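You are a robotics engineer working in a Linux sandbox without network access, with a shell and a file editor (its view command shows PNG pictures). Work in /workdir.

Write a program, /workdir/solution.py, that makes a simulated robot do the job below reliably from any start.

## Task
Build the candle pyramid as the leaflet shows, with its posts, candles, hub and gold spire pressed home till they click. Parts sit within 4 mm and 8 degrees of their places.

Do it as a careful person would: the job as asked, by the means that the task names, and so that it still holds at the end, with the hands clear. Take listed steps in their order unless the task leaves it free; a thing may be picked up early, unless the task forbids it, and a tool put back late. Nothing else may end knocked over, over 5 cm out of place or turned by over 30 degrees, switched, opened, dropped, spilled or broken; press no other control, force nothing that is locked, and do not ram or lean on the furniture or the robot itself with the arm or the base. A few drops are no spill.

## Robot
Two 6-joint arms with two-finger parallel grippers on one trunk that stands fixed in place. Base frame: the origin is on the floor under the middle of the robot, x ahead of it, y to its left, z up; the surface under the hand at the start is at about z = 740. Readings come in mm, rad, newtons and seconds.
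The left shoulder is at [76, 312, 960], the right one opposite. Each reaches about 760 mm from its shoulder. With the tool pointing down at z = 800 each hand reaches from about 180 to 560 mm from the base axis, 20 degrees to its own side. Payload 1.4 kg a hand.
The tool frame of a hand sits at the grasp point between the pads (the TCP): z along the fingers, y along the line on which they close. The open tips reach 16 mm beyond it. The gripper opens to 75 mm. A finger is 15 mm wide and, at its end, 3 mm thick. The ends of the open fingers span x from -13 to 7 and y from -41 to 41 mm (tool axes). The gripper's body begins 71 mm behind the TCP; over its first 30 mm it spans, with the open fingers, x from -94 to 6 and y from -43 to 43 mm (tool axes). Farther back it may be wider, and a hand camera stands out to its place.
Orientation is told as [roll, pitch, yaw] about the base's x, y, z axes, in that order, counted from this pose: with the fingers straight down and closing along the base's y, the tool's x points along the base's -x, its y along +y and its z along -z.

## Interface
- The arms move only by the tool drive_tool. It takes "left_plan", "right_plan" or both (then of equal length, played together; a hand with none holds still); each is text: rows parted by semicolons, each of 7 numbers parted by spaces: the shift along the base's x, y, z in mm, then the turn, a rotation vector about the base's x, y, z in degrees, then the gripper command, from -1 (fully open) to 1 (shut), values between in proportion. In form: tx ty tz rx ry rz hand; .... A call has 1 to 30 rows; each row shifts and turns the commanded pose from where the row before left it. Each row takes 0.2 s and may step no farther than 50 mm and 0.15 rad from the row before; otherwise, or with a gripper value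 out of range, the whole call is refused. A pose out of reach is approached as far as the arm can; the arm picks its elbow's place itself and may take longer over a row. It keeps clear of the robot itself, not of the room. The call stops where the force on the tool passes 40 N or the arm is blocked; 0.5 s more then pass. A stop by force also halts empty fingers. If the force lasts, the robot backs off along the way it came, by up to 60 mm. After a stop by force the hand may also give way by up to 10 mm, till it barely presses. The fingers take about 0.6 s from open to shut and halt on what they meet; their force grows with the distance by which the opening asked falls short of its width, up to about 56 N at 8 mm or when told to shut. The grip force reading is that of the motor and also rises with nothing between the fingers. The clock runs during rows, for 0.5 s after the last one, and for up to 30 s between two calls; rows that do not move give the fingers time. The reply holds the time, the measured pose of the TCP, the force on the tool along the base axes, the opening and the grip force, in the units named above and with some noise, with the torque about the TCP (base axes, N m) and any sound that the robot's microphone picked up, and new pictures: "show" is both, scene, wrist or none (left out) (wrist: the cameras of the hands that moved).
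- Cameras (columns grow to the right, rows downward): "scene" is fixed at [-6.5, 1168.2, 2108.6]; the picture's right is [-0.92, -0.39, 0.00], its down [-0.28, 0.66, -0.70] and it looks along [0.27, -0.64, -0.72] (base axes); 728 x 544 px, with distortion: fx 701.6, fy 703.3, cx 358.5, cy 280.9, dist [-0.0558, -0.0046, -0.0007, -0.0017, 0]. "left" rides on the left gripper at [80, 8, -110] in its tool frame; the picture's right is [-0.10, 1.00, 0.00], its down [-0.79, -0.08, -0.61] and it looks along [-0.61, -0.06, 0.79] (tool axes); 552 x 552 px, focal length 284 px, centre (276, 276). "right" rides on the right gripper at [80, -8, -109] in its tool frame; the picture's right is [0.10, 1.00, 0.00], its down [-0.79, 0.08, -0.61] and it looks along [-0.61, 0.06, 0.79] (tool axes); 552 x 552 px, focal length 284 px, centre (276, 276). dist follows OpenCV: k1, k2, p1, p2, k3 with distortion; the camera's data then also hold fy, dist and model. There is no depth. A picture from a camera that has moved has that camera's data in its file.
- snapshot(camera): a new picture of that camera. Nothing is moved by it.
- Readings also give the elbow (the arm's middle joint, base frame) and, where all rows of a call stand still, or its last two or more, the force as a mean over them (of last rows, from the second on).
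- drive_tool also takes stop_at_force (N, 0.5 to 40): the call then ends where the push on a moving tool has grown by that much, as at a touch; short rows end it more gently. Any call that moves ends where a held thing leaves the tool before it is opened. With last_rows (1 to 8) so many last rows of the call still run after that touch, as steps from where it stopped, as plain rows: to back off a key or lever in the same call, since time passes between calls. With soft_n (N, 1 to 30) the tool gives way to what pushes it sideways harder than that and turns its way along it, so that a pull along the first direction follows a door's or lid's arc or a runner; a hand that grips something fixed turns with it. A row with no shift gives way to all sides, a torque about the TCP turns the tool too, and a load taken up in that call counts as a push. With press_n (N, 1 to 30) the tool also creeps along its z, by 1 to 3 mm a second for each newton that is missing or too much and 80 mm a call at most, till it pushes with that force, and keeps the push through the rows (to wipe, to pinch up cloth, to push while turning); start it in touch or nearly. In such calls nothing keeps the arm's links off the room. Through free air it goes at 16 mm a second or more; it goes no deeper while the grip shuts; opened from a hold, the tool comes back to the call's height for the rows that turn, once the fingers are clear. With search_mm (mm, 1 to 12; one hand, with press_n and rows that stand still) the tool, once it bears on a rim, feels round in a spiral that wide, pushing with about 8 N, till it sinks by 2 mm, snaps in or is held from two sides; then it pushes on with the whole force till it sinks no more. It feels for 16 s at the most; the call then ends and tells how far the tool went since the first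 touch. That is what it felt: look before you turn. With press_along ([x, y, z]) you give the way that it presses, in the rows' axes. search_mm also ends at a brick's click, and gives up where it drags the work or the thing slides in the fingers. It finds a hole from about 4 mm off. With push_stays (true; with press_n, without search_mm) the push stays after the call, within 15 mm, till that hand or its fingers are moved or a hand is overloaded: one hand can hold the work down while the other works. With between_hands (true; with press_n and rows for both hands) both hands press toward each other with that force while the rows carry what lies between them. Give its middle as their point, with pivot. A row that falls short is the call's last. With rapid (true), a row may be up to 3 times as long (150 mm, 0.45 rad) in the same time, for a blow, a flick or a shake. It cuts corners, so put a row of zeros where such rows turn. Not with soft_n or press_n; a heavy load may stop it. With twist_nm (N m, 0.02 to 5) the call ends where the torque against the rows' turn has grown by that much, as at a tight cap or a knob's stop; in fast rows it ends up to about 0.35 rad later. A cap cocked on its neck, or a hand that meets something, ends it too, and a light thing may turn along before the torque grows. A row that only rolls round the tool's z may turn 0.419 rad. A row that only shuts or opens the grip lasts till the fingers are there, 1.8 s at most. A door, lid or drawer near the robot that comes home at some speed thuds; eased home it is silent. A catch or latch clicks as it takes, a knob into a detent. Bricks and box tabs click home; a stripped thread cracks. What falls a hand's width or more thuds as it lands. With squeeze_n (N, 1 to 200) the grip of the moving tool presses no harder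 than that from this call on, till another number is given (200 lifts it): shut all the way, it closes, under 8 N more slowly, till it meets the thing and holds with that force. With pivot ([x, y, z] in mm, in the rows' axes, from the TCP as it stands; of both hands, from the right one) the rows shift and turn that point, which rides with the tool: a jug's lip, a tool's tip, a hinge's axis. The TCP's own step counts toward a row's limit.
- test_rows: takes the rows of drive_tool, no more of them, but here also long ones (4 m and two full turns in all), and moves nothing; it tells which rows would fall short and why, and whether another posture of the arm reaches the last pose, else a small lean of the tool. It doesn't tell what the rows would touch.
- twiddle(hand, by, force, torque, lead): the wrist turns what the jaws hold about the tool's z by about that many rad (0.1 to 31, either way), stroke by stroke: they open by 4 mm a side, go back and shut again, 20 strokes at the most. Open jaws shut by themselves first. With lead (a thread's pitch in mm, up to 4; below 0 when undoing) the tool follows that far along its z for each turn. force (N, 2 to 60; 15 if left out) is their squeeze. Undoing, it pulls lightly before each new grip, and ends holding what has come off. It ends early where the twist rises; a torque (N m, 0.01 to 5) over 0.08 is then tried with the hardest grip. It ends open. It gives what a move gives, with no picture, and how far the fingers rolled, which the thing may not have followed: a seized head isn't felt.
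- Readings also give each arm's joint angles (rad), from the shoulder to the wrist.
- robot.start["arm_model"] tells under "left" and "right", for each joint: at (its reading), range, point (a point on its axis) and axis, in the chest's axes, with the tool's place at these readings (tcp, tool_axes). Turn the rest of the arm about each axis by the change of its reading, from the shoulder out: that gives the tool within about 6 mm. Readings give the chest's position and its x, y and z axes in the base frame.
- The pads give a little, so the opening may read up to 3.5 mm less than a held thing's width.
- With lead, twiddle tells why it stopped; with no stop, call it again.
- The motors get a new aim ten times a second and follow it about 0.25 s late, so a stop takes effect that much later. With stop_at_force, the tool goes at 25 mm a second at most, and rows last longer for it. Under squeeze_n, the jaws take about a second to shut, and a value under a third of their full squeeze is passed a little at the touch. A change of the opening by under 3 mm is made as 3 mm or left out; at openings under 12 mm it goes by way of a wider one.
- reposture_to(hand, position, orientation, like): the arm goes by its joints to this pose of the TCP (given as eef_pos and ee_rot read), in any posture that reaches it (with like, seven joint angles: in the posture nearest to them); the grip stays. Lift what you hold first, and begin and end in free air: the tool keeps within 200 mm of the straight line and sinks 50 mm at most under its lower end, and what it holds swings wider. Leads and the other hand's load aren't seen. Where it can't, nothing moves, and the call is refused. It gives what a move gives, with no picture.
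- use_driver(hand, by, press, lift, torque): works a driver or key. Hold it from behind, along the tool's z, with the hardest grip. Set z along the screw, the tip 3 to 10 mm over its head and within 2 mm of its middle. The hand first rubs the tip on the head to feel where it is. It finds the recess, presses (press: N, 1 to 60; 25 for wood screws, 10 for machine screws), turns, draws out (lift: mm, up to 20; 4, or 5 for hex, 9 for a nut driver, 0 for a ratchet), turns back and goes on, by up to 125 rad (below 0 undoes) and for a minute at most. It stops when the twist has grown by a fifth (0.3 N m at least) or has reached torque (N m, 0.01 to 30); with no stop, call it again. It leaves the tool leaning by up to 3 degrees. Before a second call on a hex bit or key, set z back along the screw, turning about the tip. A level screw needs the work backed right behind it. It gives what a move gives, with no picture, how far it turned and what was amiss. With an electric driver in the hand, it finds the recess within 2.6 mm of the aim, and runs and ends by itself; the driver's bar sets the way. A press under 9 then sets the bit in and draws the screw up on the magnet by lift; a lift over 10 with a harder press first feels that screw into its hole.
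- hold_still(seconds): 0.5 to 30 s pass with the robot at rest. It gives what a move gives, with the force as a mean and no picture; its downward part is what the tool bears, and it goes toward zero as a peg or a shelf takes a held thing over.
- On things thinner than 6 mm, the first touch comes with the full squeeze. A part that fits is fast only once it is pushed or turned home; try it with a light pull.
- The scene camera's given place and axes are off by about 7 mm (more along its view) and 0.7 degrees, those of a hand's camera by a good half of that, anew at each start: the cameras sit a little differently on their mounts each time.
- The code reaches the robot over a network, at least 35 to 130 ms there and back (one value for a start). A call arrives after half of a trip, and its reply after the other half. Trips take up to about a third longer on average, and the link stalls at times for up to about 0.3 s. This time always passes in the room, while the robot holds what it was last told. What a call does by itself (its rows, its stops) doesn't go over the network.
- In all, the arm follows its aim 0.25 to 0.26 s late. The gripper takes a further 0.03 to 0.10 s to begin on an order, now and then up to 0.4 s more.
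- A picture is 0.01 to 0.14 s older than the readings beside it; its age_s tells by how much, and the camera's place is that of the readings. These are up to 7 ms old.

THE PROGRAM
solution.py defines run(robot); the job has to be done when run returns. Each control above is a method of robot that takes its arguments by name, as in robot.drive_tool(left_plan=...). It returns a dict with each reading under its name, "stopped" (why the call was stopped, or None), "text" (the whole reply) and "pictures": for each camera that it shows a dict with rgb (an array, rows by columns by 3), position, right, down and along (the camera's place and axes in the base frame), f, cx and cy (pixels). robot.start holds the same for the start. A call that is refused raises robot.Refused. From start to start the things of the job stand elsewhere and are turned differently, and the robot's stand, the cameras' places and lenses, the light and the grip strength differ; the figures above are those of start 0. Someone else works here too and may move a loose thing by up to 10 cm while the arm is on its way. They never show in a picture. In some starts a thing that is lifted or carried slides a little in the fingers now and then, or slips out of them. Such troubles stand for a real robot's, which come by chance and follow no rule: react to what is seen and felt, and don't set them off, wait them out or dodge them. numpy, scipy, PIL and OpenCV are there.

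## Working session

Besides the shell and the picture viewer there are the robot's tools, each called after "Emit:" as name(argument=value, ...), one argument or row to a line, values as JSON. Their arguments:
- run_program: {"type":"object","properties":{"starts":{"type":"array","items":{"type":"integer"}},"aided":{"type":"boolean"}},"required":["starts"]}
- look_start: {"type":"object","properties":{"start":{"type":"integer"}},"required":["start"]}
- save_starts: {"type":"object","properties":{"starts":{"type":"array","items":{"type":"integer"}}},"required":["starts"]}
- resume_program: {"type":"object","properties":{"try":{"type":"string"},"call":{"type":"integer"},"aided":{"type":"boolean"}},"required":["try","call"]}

Start 0 reads:
time: 0.0
left_eef_pos: [243.5, 483.4, 999.9]
left_ee_rot: [0.011, 0.005, 0.004]
left_ft_force: [-0.1, 0.6, -0.5]
left_moment: [0.02, -0.03, 0.02]
left_finger_gap: 75.0
left_gripper_force: 0.1
left_joint angles: [-0.672, 0.077, 0.0, 1.669, 1.395, 1.583, -0.668]
left_elbow: [92.0, 325.1, 1223.1]
right_eef_pos: [277.3, -440.9, 960.1]
right_ee_rot: [-0.01, 0.018, -0.005]
right_ft_force: [0.9, -0.4, 0.1]
right_moment: [-0.03, -0.03, 0.05]
right_finger_gap: 75.0
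right_gripper_force: 0.0
right_joint angles: [-0.485, 0.108, 0.0, 1.794, 1.25, 1.588, -0.48]
right_elbow: [103.0, -322.9, 1222.0]
chest position: [0.1, -0.2, 960.0]
chest axes: [[1.0, -0.0004, 0.0], [0.0004, 1.0, 0.0], [0.0, 0.0, 1.0]]
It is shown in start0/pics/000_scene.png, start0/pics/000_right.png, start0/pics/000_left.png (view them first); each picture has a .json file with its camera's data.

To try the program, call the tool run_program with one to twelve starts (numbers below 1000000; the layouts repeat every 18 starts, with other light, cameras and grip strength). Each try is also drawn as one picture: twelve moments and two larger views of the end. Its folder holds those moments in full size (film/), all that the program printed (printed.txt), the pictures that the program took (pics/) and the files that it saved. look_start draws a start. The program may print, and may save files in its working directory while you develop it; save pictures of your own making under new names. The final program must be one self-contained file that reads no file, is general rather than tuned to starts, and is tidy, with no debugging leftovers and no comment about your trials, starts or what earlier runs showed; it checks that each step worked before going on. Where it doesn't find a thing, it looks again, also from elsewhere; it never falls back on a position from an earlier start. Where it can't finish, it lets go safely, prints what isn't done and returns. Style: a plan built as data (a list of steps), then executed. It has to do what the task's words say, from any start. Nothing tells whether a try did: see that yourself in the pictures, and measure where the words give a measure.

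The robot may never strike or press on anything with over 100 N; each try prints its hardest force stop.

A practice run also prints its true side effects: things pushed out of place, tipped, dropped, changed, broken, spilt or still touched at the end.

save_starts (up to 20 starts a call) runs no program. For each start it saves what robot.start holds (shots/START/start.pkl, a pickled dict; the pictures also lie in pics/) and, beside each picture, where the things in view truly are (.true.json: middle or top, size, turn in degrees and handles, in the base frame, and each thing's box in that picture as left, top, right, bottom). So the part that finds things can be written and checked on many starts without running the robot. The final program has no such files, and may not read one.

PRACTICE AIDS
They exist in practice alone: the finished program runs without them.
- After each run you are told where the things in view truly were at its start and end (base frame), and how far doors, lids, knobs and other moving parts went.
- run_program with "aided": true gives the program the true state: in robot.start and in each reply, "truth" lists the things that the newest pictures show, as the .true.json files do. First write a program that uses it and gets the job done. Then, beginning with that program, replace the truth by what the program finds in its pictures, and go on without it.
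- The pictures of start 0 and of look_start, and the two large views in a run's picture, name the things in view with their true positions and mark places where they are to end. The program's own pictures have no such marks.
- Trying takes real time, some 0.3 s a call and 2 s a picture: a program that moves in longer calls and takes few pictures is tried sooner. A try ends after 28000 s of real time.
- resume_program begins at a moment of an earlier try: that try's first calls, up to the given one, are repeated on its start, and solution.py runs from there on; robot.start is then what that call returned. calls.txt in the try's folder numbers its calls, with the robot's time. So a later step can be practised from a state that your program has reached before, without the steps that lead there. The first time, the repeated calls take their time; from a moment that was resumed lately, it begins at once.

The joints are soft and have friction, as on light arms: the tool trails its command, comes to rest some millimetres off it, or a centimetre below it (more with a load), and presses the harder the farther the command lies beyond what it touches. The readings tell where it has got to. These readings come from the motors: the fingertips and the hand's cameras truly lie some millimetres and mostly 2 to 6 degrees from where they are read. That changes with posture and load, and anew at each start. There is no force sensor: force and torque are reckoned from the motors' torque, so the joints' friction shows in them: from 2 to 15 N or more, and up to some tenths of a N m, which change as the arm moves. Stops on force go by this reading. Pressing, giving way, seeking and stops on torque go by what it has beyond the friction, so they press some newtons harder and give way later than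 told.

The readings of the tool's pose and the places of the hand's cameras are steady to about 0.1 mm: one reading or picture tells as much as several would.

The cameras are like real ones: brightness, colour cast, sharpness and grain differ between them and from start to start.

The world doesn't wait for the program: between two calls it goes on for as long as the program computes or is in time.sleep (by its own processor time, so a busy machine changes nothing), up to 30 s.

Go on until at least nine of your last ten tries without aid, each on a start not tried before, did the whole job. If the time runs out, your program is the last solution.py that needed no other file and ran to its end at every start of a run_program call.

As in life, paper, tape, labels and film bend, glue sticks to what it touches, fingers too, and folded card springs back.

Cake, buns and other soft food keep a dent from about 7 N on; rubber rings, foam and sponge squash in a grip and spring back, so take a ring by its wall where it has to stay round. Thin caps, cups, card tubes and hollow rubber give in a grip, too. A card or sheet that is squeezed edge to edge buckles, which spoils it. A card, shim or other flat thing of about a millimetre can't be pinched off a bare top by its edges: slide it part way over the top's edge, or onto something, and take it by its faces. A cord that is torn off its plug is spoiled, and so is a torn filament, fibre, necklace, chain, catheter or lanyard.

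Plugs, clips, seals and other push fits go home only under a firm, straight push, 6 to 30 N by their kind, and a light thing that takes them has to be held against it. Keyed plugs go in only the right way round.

```bash
cd /workdir; ls -laR . | head -50; cat start0/pics/*.json; nproc; free -g; python3 -V; pip list 2>/dev/null
```

```text
.:
total 16
drwxr-xr-x  4 agent agent 4096 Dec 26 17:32 .
drwxr-xr-x 22 root  root  4096 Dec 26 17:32 ..
drwxr-xr-x  2 agent agent 4096 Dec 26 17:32 pics
drwxr-xr-x  3 agent agent 4096 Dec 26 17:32 start0

./pics:
total 8
drwxr-xr-x 2 agent agent 4096 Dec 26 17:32 .
drwxr-xr-x 4 agent agent 4096 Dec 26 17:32 ..

./start0:
total 12
drwxr-xr-x 3 agent agent 4096 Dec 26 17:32 .
drwxr-xr-x 4 agent agent 4096 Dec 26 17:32 ..
drwxr-xr-x 2 agent agent 4096 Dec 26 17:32 pics

./start0/pics:
total 1532
drwxr-xr-x 2 agent agent   4096 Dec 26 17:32 .
drwxr-xr-x 3 agent agent   4096 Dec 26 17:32 ..
-rw-r--r-- 1 agent agent    197 Jan  1  1970 000_left.json
-rw-r--r-- 1 agent agent 484020 Jan  1  1970 000_left.png
-rw-r--r-- 1 agent agent    197 Jan  1  1970 000_right.json
-rw-r--r-- 1 agent agent 367711 Jan  1  1970 000_right.png
-rw-r--r-- 1 agent agent    277 Jan  1  1970 000_scene.json
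-rw-r--r-- 1 agent agent 688888 Jan  1  1970 000_scene.png
{"position": [165.6, 489.9, 1109.2], "right": [0.0928, 0.9956, 0.0116], "down": [0.7909, -0.0808, 0.6066], "along": [0.6049, -0.0471, -0.7949], "f": 283.8, "cx": 276.0, "cy": 276.0, "age_s": 0.048}{"position": [199.0, -446.4, 1071.1], "right": [-0.0929, 0.9957, -0.0077], "down": [0.798, 0.0792, 0.5975], "along": [0.5955, 0.0493, -0.8019], "f": 283.8, "cx": 276.0, "cy": 276.0, "age_s": 0.031}{"position": [-6.5, 1168.2, 2108.6], "right": [-0.922, -0.3873, 0.0], "down": [-0.2775, 0.6607, -0.6975], "along": [0.2701, -0.6431, -0.7166], "f": 701.6, "cx": 358.5, "cy": 280.9, "fy": 703.3, "dist": [-0.0558, -0.0046, -0.0007, -0.0017, 0], "model": "radial", "age_s": 0.102}2
               total        used        free      shared  buff/cache   available
Mem:               3           0           3           0           0           3
Swap:              0           0           0
Python 3.13.15
```

View /workdir/start0/pics/000_scene.png

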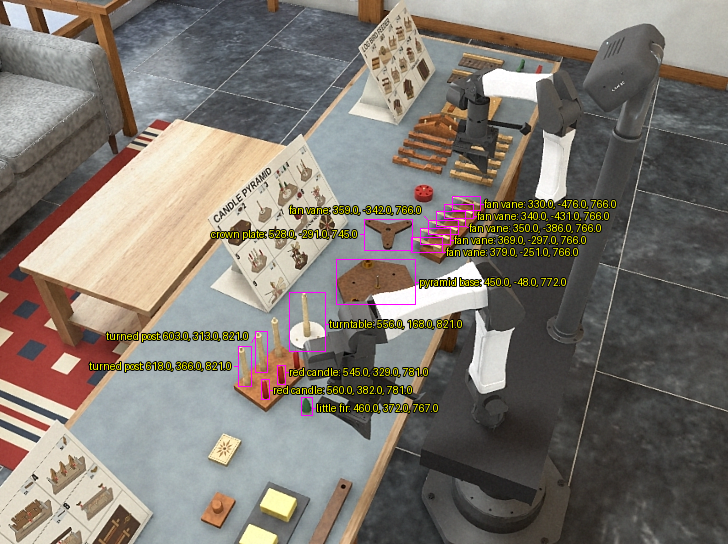

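View /workdir/start0/pics/000_right.png

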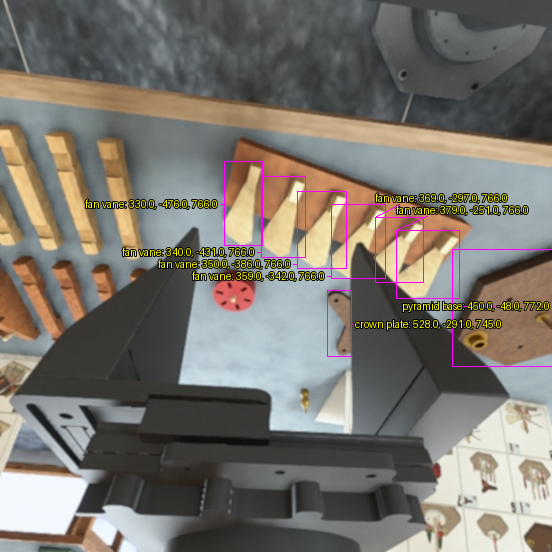

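View /workdir/start0/pics/000_left.png

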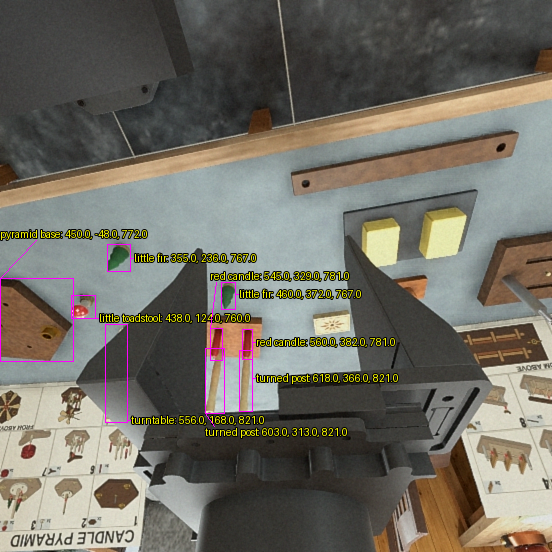

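Emit:
save_starts(
  starts=[0,1,2,3,4,5,6,7,8,9,10,11,12,13,14,15,16,17],
)

```text
shots/0: start.pkl, pics/000_scene.true.json, pics/000_right.true.json, pics/000_left.true.json
shots/1: start.pkl, pics/000_scene.true.json, pics/000_right.true.json, pics/000_left.true.json
shots/2: start.pkl, pics/000_scene.true.json, pics/000_right.true.json, pics/000_left.true.json
shots/3: start.pkl, pics/000_scene.true.json, pics/000_right.true.json, pics/000_left.true.json
shots/4: start.pkl, pics/000_scene.true.json, pics/000_right.true.json, pics/000_left.true.json
shots/5: start.pkl, pics/000_scene.true.json, pics/000_right.true.json, pics/000_left.true.json
shots/6: start.pkl, pics/000_scene.true.json, pics/000_right.true.json, pics/000_left.true.json
shots/7: start.pkl, pics/000_scene.true.json, pics/000_right.true.json, pics/000_left.true.json
shots/8: start.pkl, pics/000_scene.true.json, pics/000_right.true.json, pics/000_left.true.json
shots/9: start.pkl, pics/000_scene.true.json, pics/000_right.true.json, pics/000_left.true.json
shots/10: start.pkl, pics/000_scene.true.json, pics/000_right.true.json, pics/000_left.true.json
shots/11: start.pkl, pics/000_scene.true.json, pics/000_right.true.json, pics/000_left.true.json
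shots/12: start.pkl, pics/000_scene.true.json, pics/000_right.true.json, pics/000_left.true.json
shots/13: start.pkl, pics/000_scene.true.json, pics/000_right.true.json, pics/000_left.true.json
shots/14: start.pkl, pics/000_scene.true.json, pics/000_right.true.json, pics/000_left.true.json
shots/15: start.pkl, pics/000_scene.true.json, pics/000_right.true.json, pics/000_left.true.json
shots/16: start.pkl, pics/000_scene.true.json, pics/000_right.true.json, pics/000_left.true.json
shots/17: start.pkl, pics/000_scene.true.json, pics/000_right.true.json, pics/000_left.true.json
```

Emit:
look_start(
  start=1,
)

```text
time: 0.0
left_eef_pos: [364.6, 215.7, 962.3]
left_ee_rot: [-0.016, -0.009, -0.003]
left_ft_force: [0.6, -0.3, -0.1]
left_moment: [0.02, 0.02, 0.03]
left_finger_gap: 75.0
left_gripper_force: 0.1
left_joint angles: [0.232, 0.321, 0.0, 1.518, 1.288, 1.557, 0.227]
left_elbow: [161.0, 276.2, 1210.0]
right_eef_pos: [315.0, -107.7, 962.5]
right_ee_rot: [0.017, -0.003, 0.003]
right_ft_force: [0.1, 0.3, 0.7]
right_moment: [-0.03, -0.01, -0.01]
right_finger_gap: 75.0
right_gripper_force: 0.1
right_joint angles: [0.565, 0.311, 0.0, 1.534, 1.285, 1.559, 0.562]
right_elbow: [145.0, -246.0, 1211.0]
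chest position: [0.1, -0.0, 960.0]
chest axes: [[1.0, -0.0004, 0.0], [0.0004, 1.0, 0.0], [0.0, 0.0, 1.0]]
pictures: runs/002_start1/pics/000_scene.png, runs/002_start1/pics/000_right.png, runs/002_start1/pics/000_left.png
```

```bash
cd /workdir; ls -R shots/0 runs; cat shots/0/pics/000_scene.true.json; echo; cat shots/0/pics/000_left.true.json; echo; cat shots/0/pics/000_right.true.json; python3 -c "
import pickle,pprint
d=pickle.load(open('shots/0/start.pkl','rb'))
for k,v in d.items():
    if k=='pictures':
        for c,p in v.items(): print(c,{a:(b if a!='rgb' else b.shape) for a,b in p.items()})
    else: print(k,repr(v))
import cv2,scipy,numpy; print(cv2.__version__,scipy.__version__,numpy.__version__)
"
```

```text
runs:
002_start1

runs/002_start1:
pics

runs/002_start1/pics:
000_left.json
000_left.png
000_right.json
000_right.png
000_scene.json
000_scene.png

shots/0:
pics
start.pkl

shots/0/pics:
000_left.json
000_left.png
000_left.true.json
000_right.json
000_right.png
000_right.true.json
000_scene.json
000_scene.png
000_scene.true.json
{"time_s": 0.0, "things": [{"name": "pyramid base", "centre": [450.0, -48.0, 772.0], "size": [199.0, 230.0, 64.0], "yaw": -81.0, "tilt": 0, "foot_top_z": [740.0, 804.0], "box": [336, 259, 415, 304]}, {"name": "turntable", "centre": [556.0, 168.0, 821.0], "size": [92.0, 92.0, 162.0], "yaw": -92.0, "tilt": 0, "foot_top_z": [740.0, 902.0], "box": [289, 292, 325, 351]}, {"name": "little fir", "centre": [460.0, 372.0, 767.0], "size": [24.0, 24.0, 54.0], "yaw": -86.0, "tilt": 0, "foot_top_z": [740.0, 794.0], "box": [301, 397, 312, 415]}, {"name": "little fir", "centre": [355.0, 236.0, 767.0], "size": [24.0, 24.0, 54.0], "yaw": -115.0, "tilt": 0, "foot_top_z": [740.0, 794.0]}, {"name": "little toadstool", "centre": [438.0, 124.0, 760.0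], "size": [25.0, 25.0, 41.0], "yaw": -92.0, "tilt": 0, "foot_top_z": [740.0, 781.0]}, {"name": "crown plate", "centre": [528.0, -291.0, 745.0], "size": [142.0, 124.0, 10.0], "yaw": -100.0, "tilt": 0, "foot_top_z": [740.0, 750.0], "box": [364, 219, 412, 250]}, {"name": "fan vane", "centre": [379.0, -251.0, 766.0], "size": [91.0, 36.0, 40.0], "yaw": -12.0, "tilt": 3, "foot_top_z": [744.0, 789.0], "box": [411, 237, 442, 252]}, {"name": "fan vane", "centre": [369.0, -297.0, 766.0], "size": [91.0, 36.0, 40.0], "yaw": -12.0, "tilt": 3, "foot_top_z": [744.0, 788.0], "box": [420, 228, 450, 244]}, {"name": "fan vane", "centre": [359.0, -342.0, 766.0], "size": [91.0, 36.0, 40.0], "yaw": -12.0, "tilt": 3, "foot_top_z": [744.0, 788.0], "box": [428, 220, 458, 234]}, {"name": "fan vane", "centre": [350.0, -386.0, 766.0], "size": [91.0, 36.0, 40.0], "yaw": -12.0, "tilt": 3, "foot_top_z": [744.0, 789.0], "box": [436, 211, 465, 226]}, {"name": "fan vane", "centre": [340.0, -431.0, 766.0], "size": [91.0, 36.0, 40.0], "yaw": -12.0, "tilt": 3, "foot_top_z": [744.0, 789.0], "box": [444, 204, 473, 218]}, {"name": "fan vane", "centre": [330.0, -476.0, 766.0], "size": [91.0, 36.0, 40.0], "yaw": -12.0, "tilt": 3, "foot_top_z": [744.0, 789.0], "box": [452, 196, 480, 210]}, {"name": "turned post", "centre": [618.0, 366.0, 821.0], "size": [18.0, 18.0, 147.0], "yaw": -105.0, "tilt": 0, "foot_top_z": [748.0, 895.0], "box": [238, 346, 251, 386]}, {"name": "red candle", "centre": [560.0, 382.0, 781.0], "size": [14.0, 14.0, 70.0], "yaw": -105.0, "tilt": 0, "foot_top_z": [746.0, 816.0], "box": [261, 379, 269, 399]}, {"name": "turned post", "centre": [603.0, 313.0, 821.0], "size": [18.0, 18.0, 147.0], "yaw": -105.0, "tilt": 0, "foot_top_z": [748.0, 895.0], "box": [255, 331, 267, 372]}, {"name": "red candle",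 "centre": [545.0, 329.0, 781.0], "size": [14.0, 14.0, 70.0], "yaw": -105.0, "tilt": 0, "foot_top_z": [746.0, 816.0], "box": [277, 365, 285, 384]}]}
{"time_s": 0.0, "things": [{"name": "pyramid base", "centre": [450.0, -48.0, 772.0], "size": [199.0, 230.0, 64.0], "yaw": -81.0, "tilt": 0, "foot_top_z": [740.0, 804.0], "box": [0, 278, 73, 361]}, {"name": "turntable", "centre": [556.0, 168.0, 821.0], "size": [92.0, 92.0, 162.0], "yaw": -92.0, "tilt": 0, "foot_top_z": [740.0, 902.0], "box": [105, 324, 127, 422]}, {"name": "little fir", "centre": [460.0, 372.0, 767.0], "size": [24.0, 24.0, 54.0], "yaw": -86.0, "tilt": 0, "foot_top_z": [740.0, 794.0], "box": [221, 282, 235, 309]}, {"name": "little fir", "centre": [355.0, 236.0, 767.0], "size": [24.0, 24.0, 54.0], "yaw": -115.0, "tilt": 0, "foot_top_z": [740.0, 794.0], "box": [107, 244, 130, 271]}, {"name": "little toadstool", "centre": [438.0, 124.0, 760.0], "size": [25.0, 25.0, 41.0], "yaw": -92.0, "tilt": 0, "foot_top_z": [740.0, 781.0], "box": [71, 295, 95, 318]}, {"name": "crown plate", "centre": [528.0, -291.0, 745.0], "size": [142.0, 124.0, 10.0], "yaw": -100.0, "tilt": 0, "foot_top_z": [740.0, 750.0]}, {"name": "fan vane", "centre": [379.0, -251.0, 766.0], "size": [91.0, 36.0, 40.0], "yaw": -12.0, "tilt": 3, "foot_top_z": [744.0, 789.0]}, {"name": "fan vane", "centre": [369.0, -297.0, 766.0], "size": [91.0, 36.0, 40.0], "yaw": -12.0, "tilt": 3, "foot_top_z": [744.0, 788.0]}, {"name": "fan vane", "centre": [359.0, -342.0, 766.0], "size": [91.0, 36.0, 40.0], "yaw": -12.0, "tilt": 3, "foot_top_z": [744.0, 788.0]}, {"name": "fan vane", "centre": [350.0, -386.0, 766.0], "size": [91.0, 36.0, 40.0], "yaw": -12.0, "tilt": 3, "foot_top_z": [744.0, 789.0]}, {"name": "fan vane", "centre": [340.0, -431.0, 766.0], "size": [91.0, 36.0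, 40.0], "yaw": -12.0, "tilt": 3, "foot_top_z": [744.0, 789.0]}, {"name": "fan vane", "centre": [330.0, -476.0, 766.0], "size": [91.0, 36.0, 40.0], "yaw": -12.0, "tilt": 3, "foot_top_z": [744.0, 789.0]}, {"name": "turned post", "centre": [618.0, 366.0, 821.0], "size": [18.0, 18.0, 147.0], "yaw": -105.0, "tilt": 0, "foot_top_z": [748.0, 895.0], "box": [239, 350, 252, 411]}, {"name": "red candle", "centre": [560.0, 382.0, 781.0], "size": [14.0, 14.0, 70.0], "yaw": -105.0, "tilt": 0, "foot_top_z": [746.0, 816.0], "box": [242, 329, 252, 359]}, {"name": "turned post", "centre": [603.0, 313.0, 821.0], "size": [18.0, 18.0, 147.0], "yaw": -105.0, "tilt": 0, "foot_top_z": [748.0, 895.0], "box": [205, 348, 224, 413]}, {"name": "red candle", "centre": [545.0, 329.0, 781.0], "size": [14.0, 14.0, 70.0], "yaw": -105.0, "tilt": 0, "foot_top_z": [746.0, 816.0], "box": [210, 328, 222, 360]}]}
{"time_s": 0.0, "things": [{"name": "pyramid base", "centre": [450.0, -48.0, 772.0], "size": [199.0, 230.0, 64.0], "yaw": -81.0, "tilt": 0, "foot_top_z": [740.0, 804.0], "box": [452, 249, 552, 366]}, {"name": "turntable", "centre": [556.0, 168.0, 821.0], "size": [92.0, 92.0, 162.0], "yaw": -92.0, "tilt": 0, "foot_top_z": [740.0, 902.0]}, {"name": "little fir", "centre": [460.0, 372.0, 767.0], "size": [24.0, 24.0, 54.0], "yaw": -86.0, "tilt": 0, "foot_top_z": [740.0, 794.0]}, {"name": "little fir", "centre": [355.0, 236.0, 767.0], "size": [24.0, 24.0, 54.0], "yaw": -115.0, "tilt": 0, "foot_top_z": [740.0, 794.0]}, {"name": "little toadstool", "centre": [438.0, 124.0, 760.0], "size": [25.0, 25.0, 41.0], "yaw": -92.0, "tilt": 0, "foot_top_z": [740.0, 781.0]}, {"name": "crown plate", "centre": [528.0, -291.0, 745.0], "size": [142.0, 124.0, 10.0], "yaw": -100.0, "tilt": 0, "foot_top_z": [740.0, 750.0], "box":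 [327, 290, 351, 356]}, {"name": "fan vane", "centre": [379.0, -251.0, 766.0], "size": [91.0, 36.0, 40.0], "yaw": -12.0, "tilt": 3, "foot_top_z": [744.0, 789.0], "box": [396, 230, 459, 298]}, {"name": "fan vane", "centre": [369.0, -297.0, 766.0], "size": [91.0, 36.0, 40.0], "yaw": -12.0, "tilt": 3, "foot_top_z": [744.0, 788.0], "box": [375, 217, 423, 282]}, {"name": "fan vane", "centre": [359.0, -342.0, 766.0], "size": [91.0, 36.0, 40.0], "yaw": -12.0, "tilt": 3, "foot_top_z": [744.0, 788.0], "box": [331, 204, 385, 278]}, {"name": "fan vane", "centre": [350.0, -386.0, 766.0], "size": [91.0, 36.0, 40.0], "yaw": -12.0, "tilt": 3, "foot_top_z": [744.0, 789.0], "box": [297, 191, 346, 268]}, {"name": "fan vane", "centre": [340.0, -431.0, 766.0], "size": [91.0, 36.0, 40.0], "yaw": -12.0, "tilt": 3, "foot_top_z": [744.0, 789.0], "box": [261, 176, 305, 257]}, {"name": "fan vane", "centre": [330.0, -476.0, 766.0], "size": [91.0, 36.0, 40.0], "yaw": -12.0, "tilt": 3, "foot_top_z": [744.0, 789.0], "box": [224, 161, 262, 245]}, {"name": "turned post", "centre": [618.0, 366.0, 821.0], "size": [18.0, 18.0, 147.0], "yaw": -105.0, "tilt": 0, "foot_top_z": [748.0, 895.0]}, {"name": "red candle", "centre": [560.0, 382.0, 781.0], "size": [14.0, 14.0, 70.0], "yaw": -105.0, "tilt": 0, "foot_top_z": [746.0, 816.0]}, {"name": "turned post", "centre": [603.0, 313.0, 821.0], "size": [18.0, 18.0, 147.0], "yaw": -105.0, "tilt": 0, "foot_top_z": [748.0, 895.0]}, {"name": "red candle", "centre": [545.0, 329.0, 781.0], "size": [14.0, 14.0, 70.0], "yaw": -105.0, "tilt": 0, "foot_top_z": [746.0, 816.0]}]}stopped None
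text 'time: 0.0\nleft_eef_pos: [243.5, 483.4, 999.9]\nleft_ee_rot: [0.011, 0.005, 0.004]\nleft_ft_force: [-0.1, 0.6, -0.5]\nleft_moment: [0.02, -0.03, 0.02]\nleft_finger_gap: 75.0\nleft_gripper_force: 0.1\nleft_joint angles: [-0.672, 0.077, 0.0, 1.669, 1.395, 1.583, -0.668]\nleft_elbow: [92.0, 325.1, 1223.1]\nright_eef_pos: [277.3, -440.9, 960.1]\nright_ee_rot: [-0.01, 0.018, -0.005]\nright_ft_force: [0.9, -0.4, 0.1]\nright_moment: [-0.03, -0.03, 0.05]\nright_finger_gap: 75.0\nright_gripper_force: 0.0\nright_joint angles: [-0.485, 0.108, 0.0, 1.794, 1.25, 1.588, -0.48]\nright_elbow: [103.0, -322.9, 1222.0]\nchest position: [0.1, -0.2, 960.0]\nchest axes: [[1.0, -0.0004, 0.0], [0.0004, 1.0, 0.0], [0.0, 0.0, 1.0]]'
time 0.0
left_eef_pos [243.5, 483.4, 999.9]
left_ee_rot [0.011, 0.005, 0.004]
left_ft_force [-0.1, 0.6, -0.5]
left_moment [0.02, -0.03, 0.02]
left_finger_gap 75.0
left_gripper_force 0.1
left_joint angles [-0.672, 0.077, 0.0, 1.669, 1.395, 1.583, -0.668]
left_elbow [92.0, 325.1, 1223.1]
right_eef_pos [277.3, -440.9, 960.1]
right_ee_rot [-0.01, 0.018, -0.005]
right_ft_force [0.9, -0.4, 0.1]
right_moment [-0.03, -0.03, 0.05]
right_finger_gap 75.0
right_gripper_force 0.0
right_joint angles [-0.485, 0.108, 0.0, 1.794, 1.25, 1.588, -0.48]
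right_elbow [103.0, -322.9, 1222.0]
chest position [0.1, -0.2, 960.0]
chest axes [[1.0, -0.0004, 0.0], [0.0004, 1.0, 0.0], [0.0, 0.0, 1.0]]
scene {'position': array([  -6.5, 1168.2, 2108.6]), 'right': array([-0.922 , -0.3873,  0.    ]), 'down': array([-0.2775,  0.6607, -0.6975]), 'along': array([ 0.2701, -0.6431, -0.7166]), 'f': 701.6, 'cx': 358.5, 'cy': 280.9, 'fy': 703.3, 'dist': array([-0.0558, -0.0046, -0.0007, -0.0017,  0.    ]), 'model': 'radial', 'age_s': 0.102, 'rgb': (544, 728, 3)}
right {'position': array([ 199. , -446.4, 1071.1]), 'right': array([-0.0929,  0.9957, -0.0077]), 'down': array([0.798 , 0.0792, 0.5975]), 'along': array([ 0.5955,  0.0493, -0.8019]), 'f': 283.8, 'cx': 276.0, 'cy': 276.0, 'age_s': 0.031, 'rgb': (552, 552, 3)}
left {'position': array([ 165.6,  489.9, 1109.2]), 'right': array([0.0928, 0.9956, 0.0116]), 'down': array([ 0.7909, -0.0808,  0.6066]), 'along': array([ 0.6049, -0.0471, -0.7949]), 'f': 283.8, 'cx': 276.0, 'cy': 276.0, 'age_s': 0.048, 'rgb': (552, 552, 3)}
arm_model {'left': {'at': [-0.67248, 0.07627, 0.0, 1.66871, 1.39452, 1.58301, -0.66811], 'range': [[-2.58309, 3.01942], [-1.53589, 2.05949], [0.0, 0.0], [0.03491, 3.05433], [-1.53589, 1.53589], [0.03491, 3.10669], [-2.05949, 2.05949]], 'point': [[60.0, 300.0, -40.9], [75.7, 312.4, 0.0], [75.7, 312.4, 0.0], [91.4, 325.0, 263.2], [288.3, 481.8, 279.9], [319.3, 506.5, 205.9], [288.2, 482.3, 170.6]], 'axis': [[0.0, 0.0, -1.0], [-0.623, 0.7822, 0.0], [0.0, 0.0, 0.0], [-0.623, 0.7822, 0.0], [-0.623, 0.7822, 0.0], [0.7822, 0.623, 0.0021], [0.006, -0.0109, 0.9999]], 'slides': [False, False, False, False, False, False, False], 'tcp': [243.4, 483.5, 39.8], 'tool_axes': [[-1.0, -0.0045, 0.006], [-0.0045, 0.9999, 0.0109], [-0.006, 0.0109, -0.9999]]}, 'right': {'at': [-0.48503, 0.10786, 0.0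, 1.79402, 1.25035, 1.58825, -0.48031], 'range': [[-2.58309, 3.01942], [-1.53589, 2.05949], [0.0, 0.0], [0.03491, 3.05433], [-1.53589, 1.53589], [0.03491, 3.10669], [-2.05949, 2.05949]], 'point': [[60.0, -300.0, -40.9], [77.7, -309.3, 0.0], [77.7, -309.3, 0.0], [102.8, -322.5, 262.5], [325.1, -439.7, 239.6], [359.3, -457.7, 165.1], [323.7, -439.7, 130.3]], 'axis': [[0.0, 0.0, 1.0], [0.4662, 0.8847, 0.0], [0.0, 0.0, 0.0], [0.4662, 0.8847, 0.0], [0.4662, 0.8847, 0.0], [-0.8846, 0.4662, 0.0107], [-0.0176, -0.0105, -0.9998]], 'slides': [False, False, False, False, False, False, False], 'tcp': [277.4, -440.9, 0.1], 'tool_axes': [[-0.9998, 0.0048, 0.0176], [0.0046, 0.9999, -0.0106], [-0.0176, -0.0105, -0.9998]]}}
4.12.0 1.16.1 2.3.5
```

View /workdir/runs/002_start1/pics/000_scene.png

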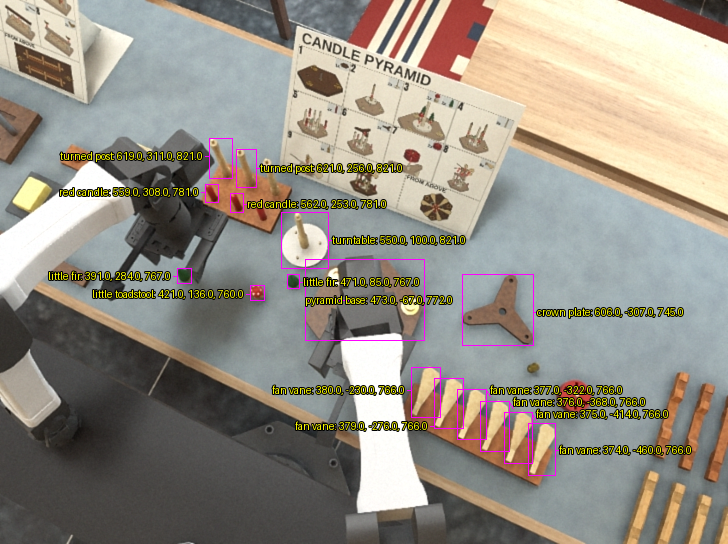

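View /workdir/runs/002_start1/pics/000_right.png

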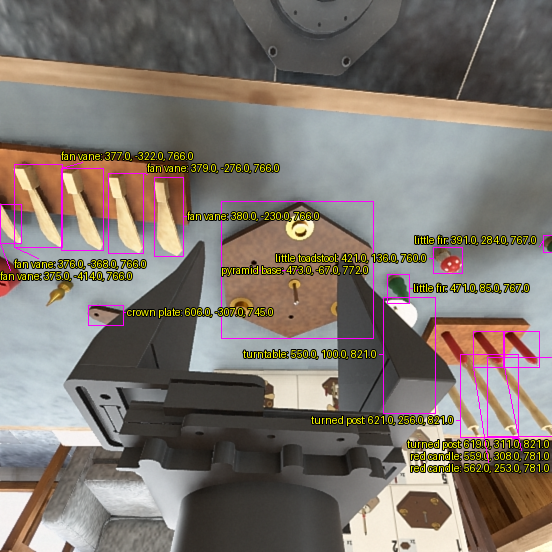

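View /workdir/runs/002_start1/pics/000_left.png

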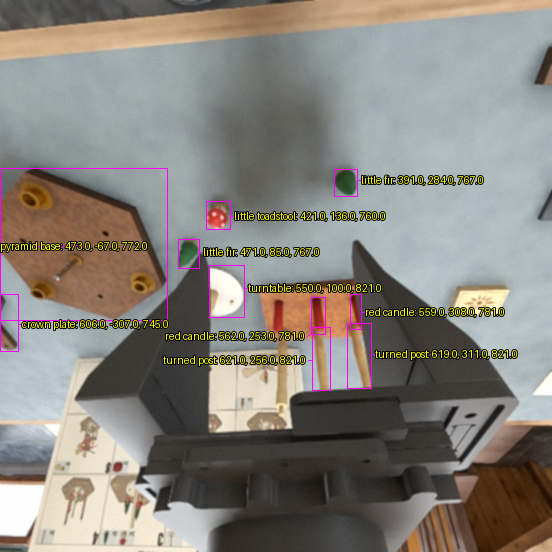

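```bash
cd /workdir; mkdir -p tmp; cat > tmp/mont.py <<'E'
import pickle,numpy as np,cv2,json
for g in range(3):
    ims=[]
    for s in range(g*6,g*6+6):
        d=pickle.load(open(f'shots/{s}/start.pkl','rb'))
        im=d['pictures']['scene']['rgb'][:,:,::-1].copy()
        cv2.putText(im,str(s),(10,30),0,1,(0,255,255),2)
        ims.append(im)
    m=np.vstack([np.hstack(ims[i:i+2]) for i in (0,2,4)])
    cv2.imwrite(f'tmp/m{g}.png',m)
for s in range(18):
    d=pickle.load(open(f'shots/{s}/start.pkl','rb'))
    t=json.load(open(f'shots/{s}/pics/000_scene.true.json'))
    print(s,d['pictures']['scene']['position'],d['left_eef_pos'],d['right_eef_pos'])
    print('   ',[(x['name'].split()[-1],*[int(v) for v in x['centre'][:2]],int(x['yaw'])) for x in t['things']])
E
python3 tmp/mont.py
```

```text
0 [  -6.5 1168.2 2108.6] [243.5, 483.4, 999.9] [277.3, -440.9, 960.1]
    [('base', 450, -48, -81), ('turntable', 556, 168, -92), ('fir', 460, 372, -86), ('fir', 355, 236, -115), ('toadstool', 438, 124, -92), ('plate', 528, -291, -100), ('vane', 379, -251, -12), ('vane', 369, -297, -12), ('vane', 359, -342, -12), ('vane', 350, -386, -12), ('vane', 340, -431, -12), ('vane', 330, -476, -12), ('post', 618, 366, -105), ('candle', 560, 382, -105), ('post', 603, 313, -105), ('candle', 545, 329, -105)]
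1 [ 223.3 -160.5 1841.2] [364.6, 215.7, 962.3] [315.0, -107.7, 962.5]
    [('base', 473, -67, -88), ('turntable', 550, 100, -90), ('fir', 391, 284, -56), ('fir', 471, 85, -74), ('toadstool', 421, 136, -62), ('plate', 606, -307, -84), ('vane', 380, -230, -1), ('vane', 379, -276, -1), ('vane', 377, -322, -1), ('vane', 376, -368, -1), ('vane', 375, -414, -1), ('vane', 374, -460, -1), ('post', 619, 311, -87), ('candle', 559, 308, -87), ('post', 621, 256, -87), ('candle', 562, 253, -87)]
2 [ 128.3  163.  1846.3] [247.9, 479.8, 1015.6] [274.6, -445.0, 980.3]
    [('base', 492, -67, -79), ('turntable', 525, 136, -64), ('fir', 456, 335, -94), ('fir', 509, 276, -64), ('toadstool', 306, 146, -76), ('plate', 546, -291, -84), ('vane', 402, -269, -6), ('vane', 398, -315, -6), ('vane', 393, -361, -6), ('vane', 388, -407, -6), ('vane', 384, -452, -6), ('vane', 379, -498, -6), ('post', 672, 350, -115), ('candle', 617, 375, -115), ('post', 649, 300, -115), ('candle', 594, 325, -115)]
3 [ 270.8 -132.6 1826. ] [284.4, 174.1, 1018.3] [315.5, -106.3, 985.1]
    [('base', 458, -18, -89), ('turntable', 550, 150, -90), ('fir', 363, 290, -83), ('fir', 278, 149, -90), ('toadstool', 395, 187, -107), ('plate', 616, -296, -120), ('vane', 383, -267, 0), ('vane', 383, -313, 0), ('vane', 383, -359, 0), ('vane', 383, -405, 0), ('vane', 383, -451, 0), ('vane', 383, -497, 0), ('post', 517, 361, -83), ('candle', 457, 354, -83), ('post', 523, 306, -83), ('candle', 464, 299, -83)]
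4 [  64.9  192.4 2147.5] [335.1, 209.2, 961.3] [284.5, -428.4, 958.8]
    [('base', 501, -47, -89), ('turntable', 534, 152, -97), ('fir', 398, 311, -80), ('fir', 312, 99, -100), ('toadstool', 353, 157, -73), ('plate', 568, -264, -99), ('vane', 418, -204, -8), ('vane', 411, -250, -8), ('vane', 404, -295, -8), ('vane', 397, -341, -8), ('vane', 391, -386, -8), ('vane', 384, -432, -8), ('post', 525, 401, -91), ('candle', 465, 402, -91), ('post', 524, 346, -91), ('candle', 464, 347, -91)]
5 [ 193.5  275.9 1779.6] [322.6, 230.8, 960.9] [282.2, -427.8, 958.9]
    [('base', 459, -37, -103), ('turntable', 630, 160, -88), ('fir', 383, 341, -55), ('fir', 514, 185, -84), ('toadstool', 428, 159, -84), ('plate', 519, -269, -75), ('vane', 316, -207, 5), ('vane', 321, -253, 5), ('vane', 325, -299, 5), ('vane', 329, -345, 5), ('vane', 334, -391, 5), ('vane', 338, -437, 5), ('post', 505, 377, -80), ('candle', 446, 367, -80), ('post', 514, 323, -80), ('candle', 455, 313, -80)]
6 [ 153.5  -49.4 1863.4] [238.4, 492.1, 983.7] [280.6, -432.3, 994.6]
    [('base', 468, -52, -94), ('turntable', 548, 168, -90), ('fir', 475, 330, -91), ('fir', 431, 268, -90), ('toadstool', 443, 167, -125), ('plate', 556, -275, -81), ('vane', 384, -200, 2), ('vane', 386, -246, 2), ('vane', 388, -292, 2), ('vane', 390, -338, 2), ('vane', 392, -384, 2), ('vane', 394, -430, 2), ('post', 637, 381, -92), ('candle', 577, 384, -92), ('post', 634, 326, -92), ('candle', 574, 329, -92)]
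7 [ 250.6 -233.1 1833.8] [365.2, 268.5, 961.8] [268.5, -71.4, 1010.1]
    [('base', 462, -38, -80), ('turntable', 553, 147, -89), ('fir', 365, 340, -68), ('fir', 477, 161, -97), ('toadstool', 323, 168, -91), ('plate', 534, -271, -75), ('vane', 390, -247, -4), ('vane', 386, -293, -4), ('vane', 382, -339, -4), ('vane', 379, -385, -4), ('vane', 375, -431, -4), ('vane', 372, -476, -4), ('post', 540, 377, -58), ('candle', 489, 345, -58), ('post', 569, 331, -58), ('candle', 519, 299, -58)]
8 [ 248.9  -11.6 1876.3] [256.8, 469.8, 997.2] [266.5, -454.8, 960.7]
    [('base', 476, -102, -77), ('turntable', 607, 95, -77), ('fir', 432, 292, -94), ('fir', 389, 166, -106), ('toadstool', 412, 62, -81), ('plate', 647, -337, -88), ('vane', 387, -275, 11), ('vane', 395, -321, 11), ('vane', 404, -366, 11), ('vane', 414, -411, 11), ('vane', 423, -456, 11), ('vane', 432, -501, 11), ('post', 550, 362, -64), ('candle', 496, 336, -64), ('post', 574, 312, -64), ('candle', 520, 286, -64)]
9 [ 195.2 -212.9 1839.8] [354.8, 264.3, 961.3] [321.5, -89.3, 962.3]
    [('base', 466, -29, -89), ('turntable', 652, 139, -87), ('fir', 352, 330, -91), ('fir', 492, 177, -76), ('toadstool', 415, 174, -115), ('plate', 540, -257, -96), ('vane', 344, -219, 8), ('vane', 350, -265, 8), ('vane', 357, -311, 8), ('vane', 363, -356, 8), ('vane', 369, -402, 8), ('vane', 375, -447, 8), ('post', 631, 377, -67), ('candle', 576, 353, -67), ('post', 653, 327, -67), ('candle', 598, 303, -67)]
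10 [ 163.5 -297.7 1790.7] [338.7, 209.9, 961.8] [259.5, -95.9, 1019.8]
    [('base', 514, -42, -108), ('turntable', 576, 172, -91), ('fir', 308, 252, -120), ('fir', 485, 151, -67), ('toadstool', 318, 116, -88), ('plate', 609, -312, -93), ('vane', 412, -227, -10), ('vane', 404, -273, -10), ('vane', 395, -318, -10), ('vane', 387, -363, -10), ('vane', 379, -408, -10), ('vane', 371, -454, -10), ('post', 500, 380, -86), ('candle', 440, 376, -86), ('post', 504, 325, -86), ('candle', 444, 321, -86)]
11 [ 126.4  108.8 1887.3] [297.4, 554.4, 962.4] [280.0, -439.0, 960.3]
    [('base', 501, -37, -82), ('turntable', 469, 172, -99), ('fir', 451, 360, -120), ('fir', 463, 265, -64), ('toadstool', 332, 141, -57), ('plate', 531, -282, -95), ('vane', 363, -258, -10), ('vane', 355, -303, -10), ('vane', 347, -349, -10), ('vane', 339, -394, -10), ('vane', 331, -439, -10), ('vane', 323, -484, -10), ('post', 634, 375, -95), ('candle', 574, 380, -95), ('post', 629, 320, -95), ('candle', 569, 325, -95)]
12 [ 287.3  265.8 1790.9] [337.7, 206.8, 962.1] [276.6, -443.2, 959.9]
    [('base', 507, -61, -75), ('turntable', 505, 144, -79), ('fir', 306, 222, -62), ('fir', 400, 108, -107), ('toadstool', 287, 135, -122), ('plate', 556, -301, -86), ('vane', 401, -283, -14), ('vane', 389, -328, -14), ('vane', 378, -372, -14), ('vane', 366, -417, -14), ('vane', 355, -461, -14), ('vane', 343, -506, -14), ('post', 541, 360, -83), ('candle', 481, 353, -83), ('post', 548, 306, -83), ('candle', 488, 298, -83)]
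13 [ 273.9 -284.  1836.2] [246.0, 482.3, 1009.8] [309.7, -126.0, 961.8]
    [('base', 496, -67, -92), ('turntable', 574, 131, -92), ('fir', 453, 284, -64), ('fir', 343, 117, -63), ('toadstool', 489, 110, -85), ('plate', 520, -283, -101), ('vane', 379, -233, 2), ('vane', 381, -279, 2), ('vane', 382, -325, 2), ('vane', 384, -371, 2), ('vane', 385, -417, 2), ('vane', 387, -463, 2), ('post', 569, 373, -82), ('candle', 509, 365, -82), ('post', 577, 319, -82), ('candle', 517, 310, -82)]
14 [ 232.7 -278.8 1799.6] [299.0, 152.2, 1025.1] [275.2, -439.6, 959.0]
    [('base', 460, -50, -96), ('turntable', 468, 133, -105), ('fir', 302, 229, -57), ('fir', 317, 145, -114), ('toadstool', 373, 144, -65), ('plate', 564, -285, -93), ('vane', 416, -271, -8), ('vane', 410, -316, -8), ('vane', 403, -362, -8), ('vane', 397, -407, -8), ('vane', 390, -453, -8), ('vane', 384, -498, -8), ('post', 520, 361, -89), ('candle', 460, 360, -89), ('post', 520, 306, -89), ('candle', 460, 305, -89)]
15 [  75.3  -33.9 1842. ] [250.3, 478.2, 961.1] [271.8, -447.4, 958.8]
    [('base', 490, -85, -92), ('turntable', 613, 101, -72), ('fir', 472, 218, -84), ('fir', 365, 246, -98), ('toadstool', 352, 118, -106), ('plate', 569, -303, -84), ('vane', 357, -278, 4), ('vane', 359, -324, 4), ('vane', 362, -370, 4), ('vane', 365, -416, 4), ('vane', 368, -462, 4), ('vane', 371, -508, 4), ('post', 615, 370, -103), ('candle', 557, 384, -103), ('post', 603, 316, -103), ('candle', 544, 330, -103)]
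16 [ 250.1  240.1 1811.6] [355.5, 229.7, 961.7] [286.1, -426.8, 960.1]
    [('base', 489, -36, -103), ('turntable', 622, 167, -79), ('fir', 312, 222, -85), ('fir', 342, 273, -52), ('toadstool', 446, 191, -124), ('plate', 553, -276, -78), ('vane', 408, -237, -17), ('vane', 394, -281, -17), ('vane', 380, -325, -17), ('vane', 367, -369, -17), ('vane', 353, -413, -17), ('vane', 340, -457, -17), ('post', 504, 409, -66), ('candle', 449, 384, -66), ('post', 527, 359, -66), ('candle', 472, 334, -66)]
17 [ -13.1  269.  2106.8] [346.2, 194.9, 961.7] [275.2, -443.3, 959.8]
    [('base', 474, -76, -89), ('turntable', 541, 150, -73), ('fir', 290, 179, -63), ('fir', 438, 188, -128), ('toadstool', 345, 144, -79), ('plate', 522, -281, -94), ('vane', 328, -247, 12), ('vane', 337, -292, 12), ('vane', 346, -337, 12), ('vane', 356, -382, 12), ('vane', 365, -427, 12), ('vane', 375, -472, 12), ('post', 534, 362, -95), ('candle', 474, 367, -95), ('post', 529, 307, -95), ('candle', 469, 312, -95)]
```

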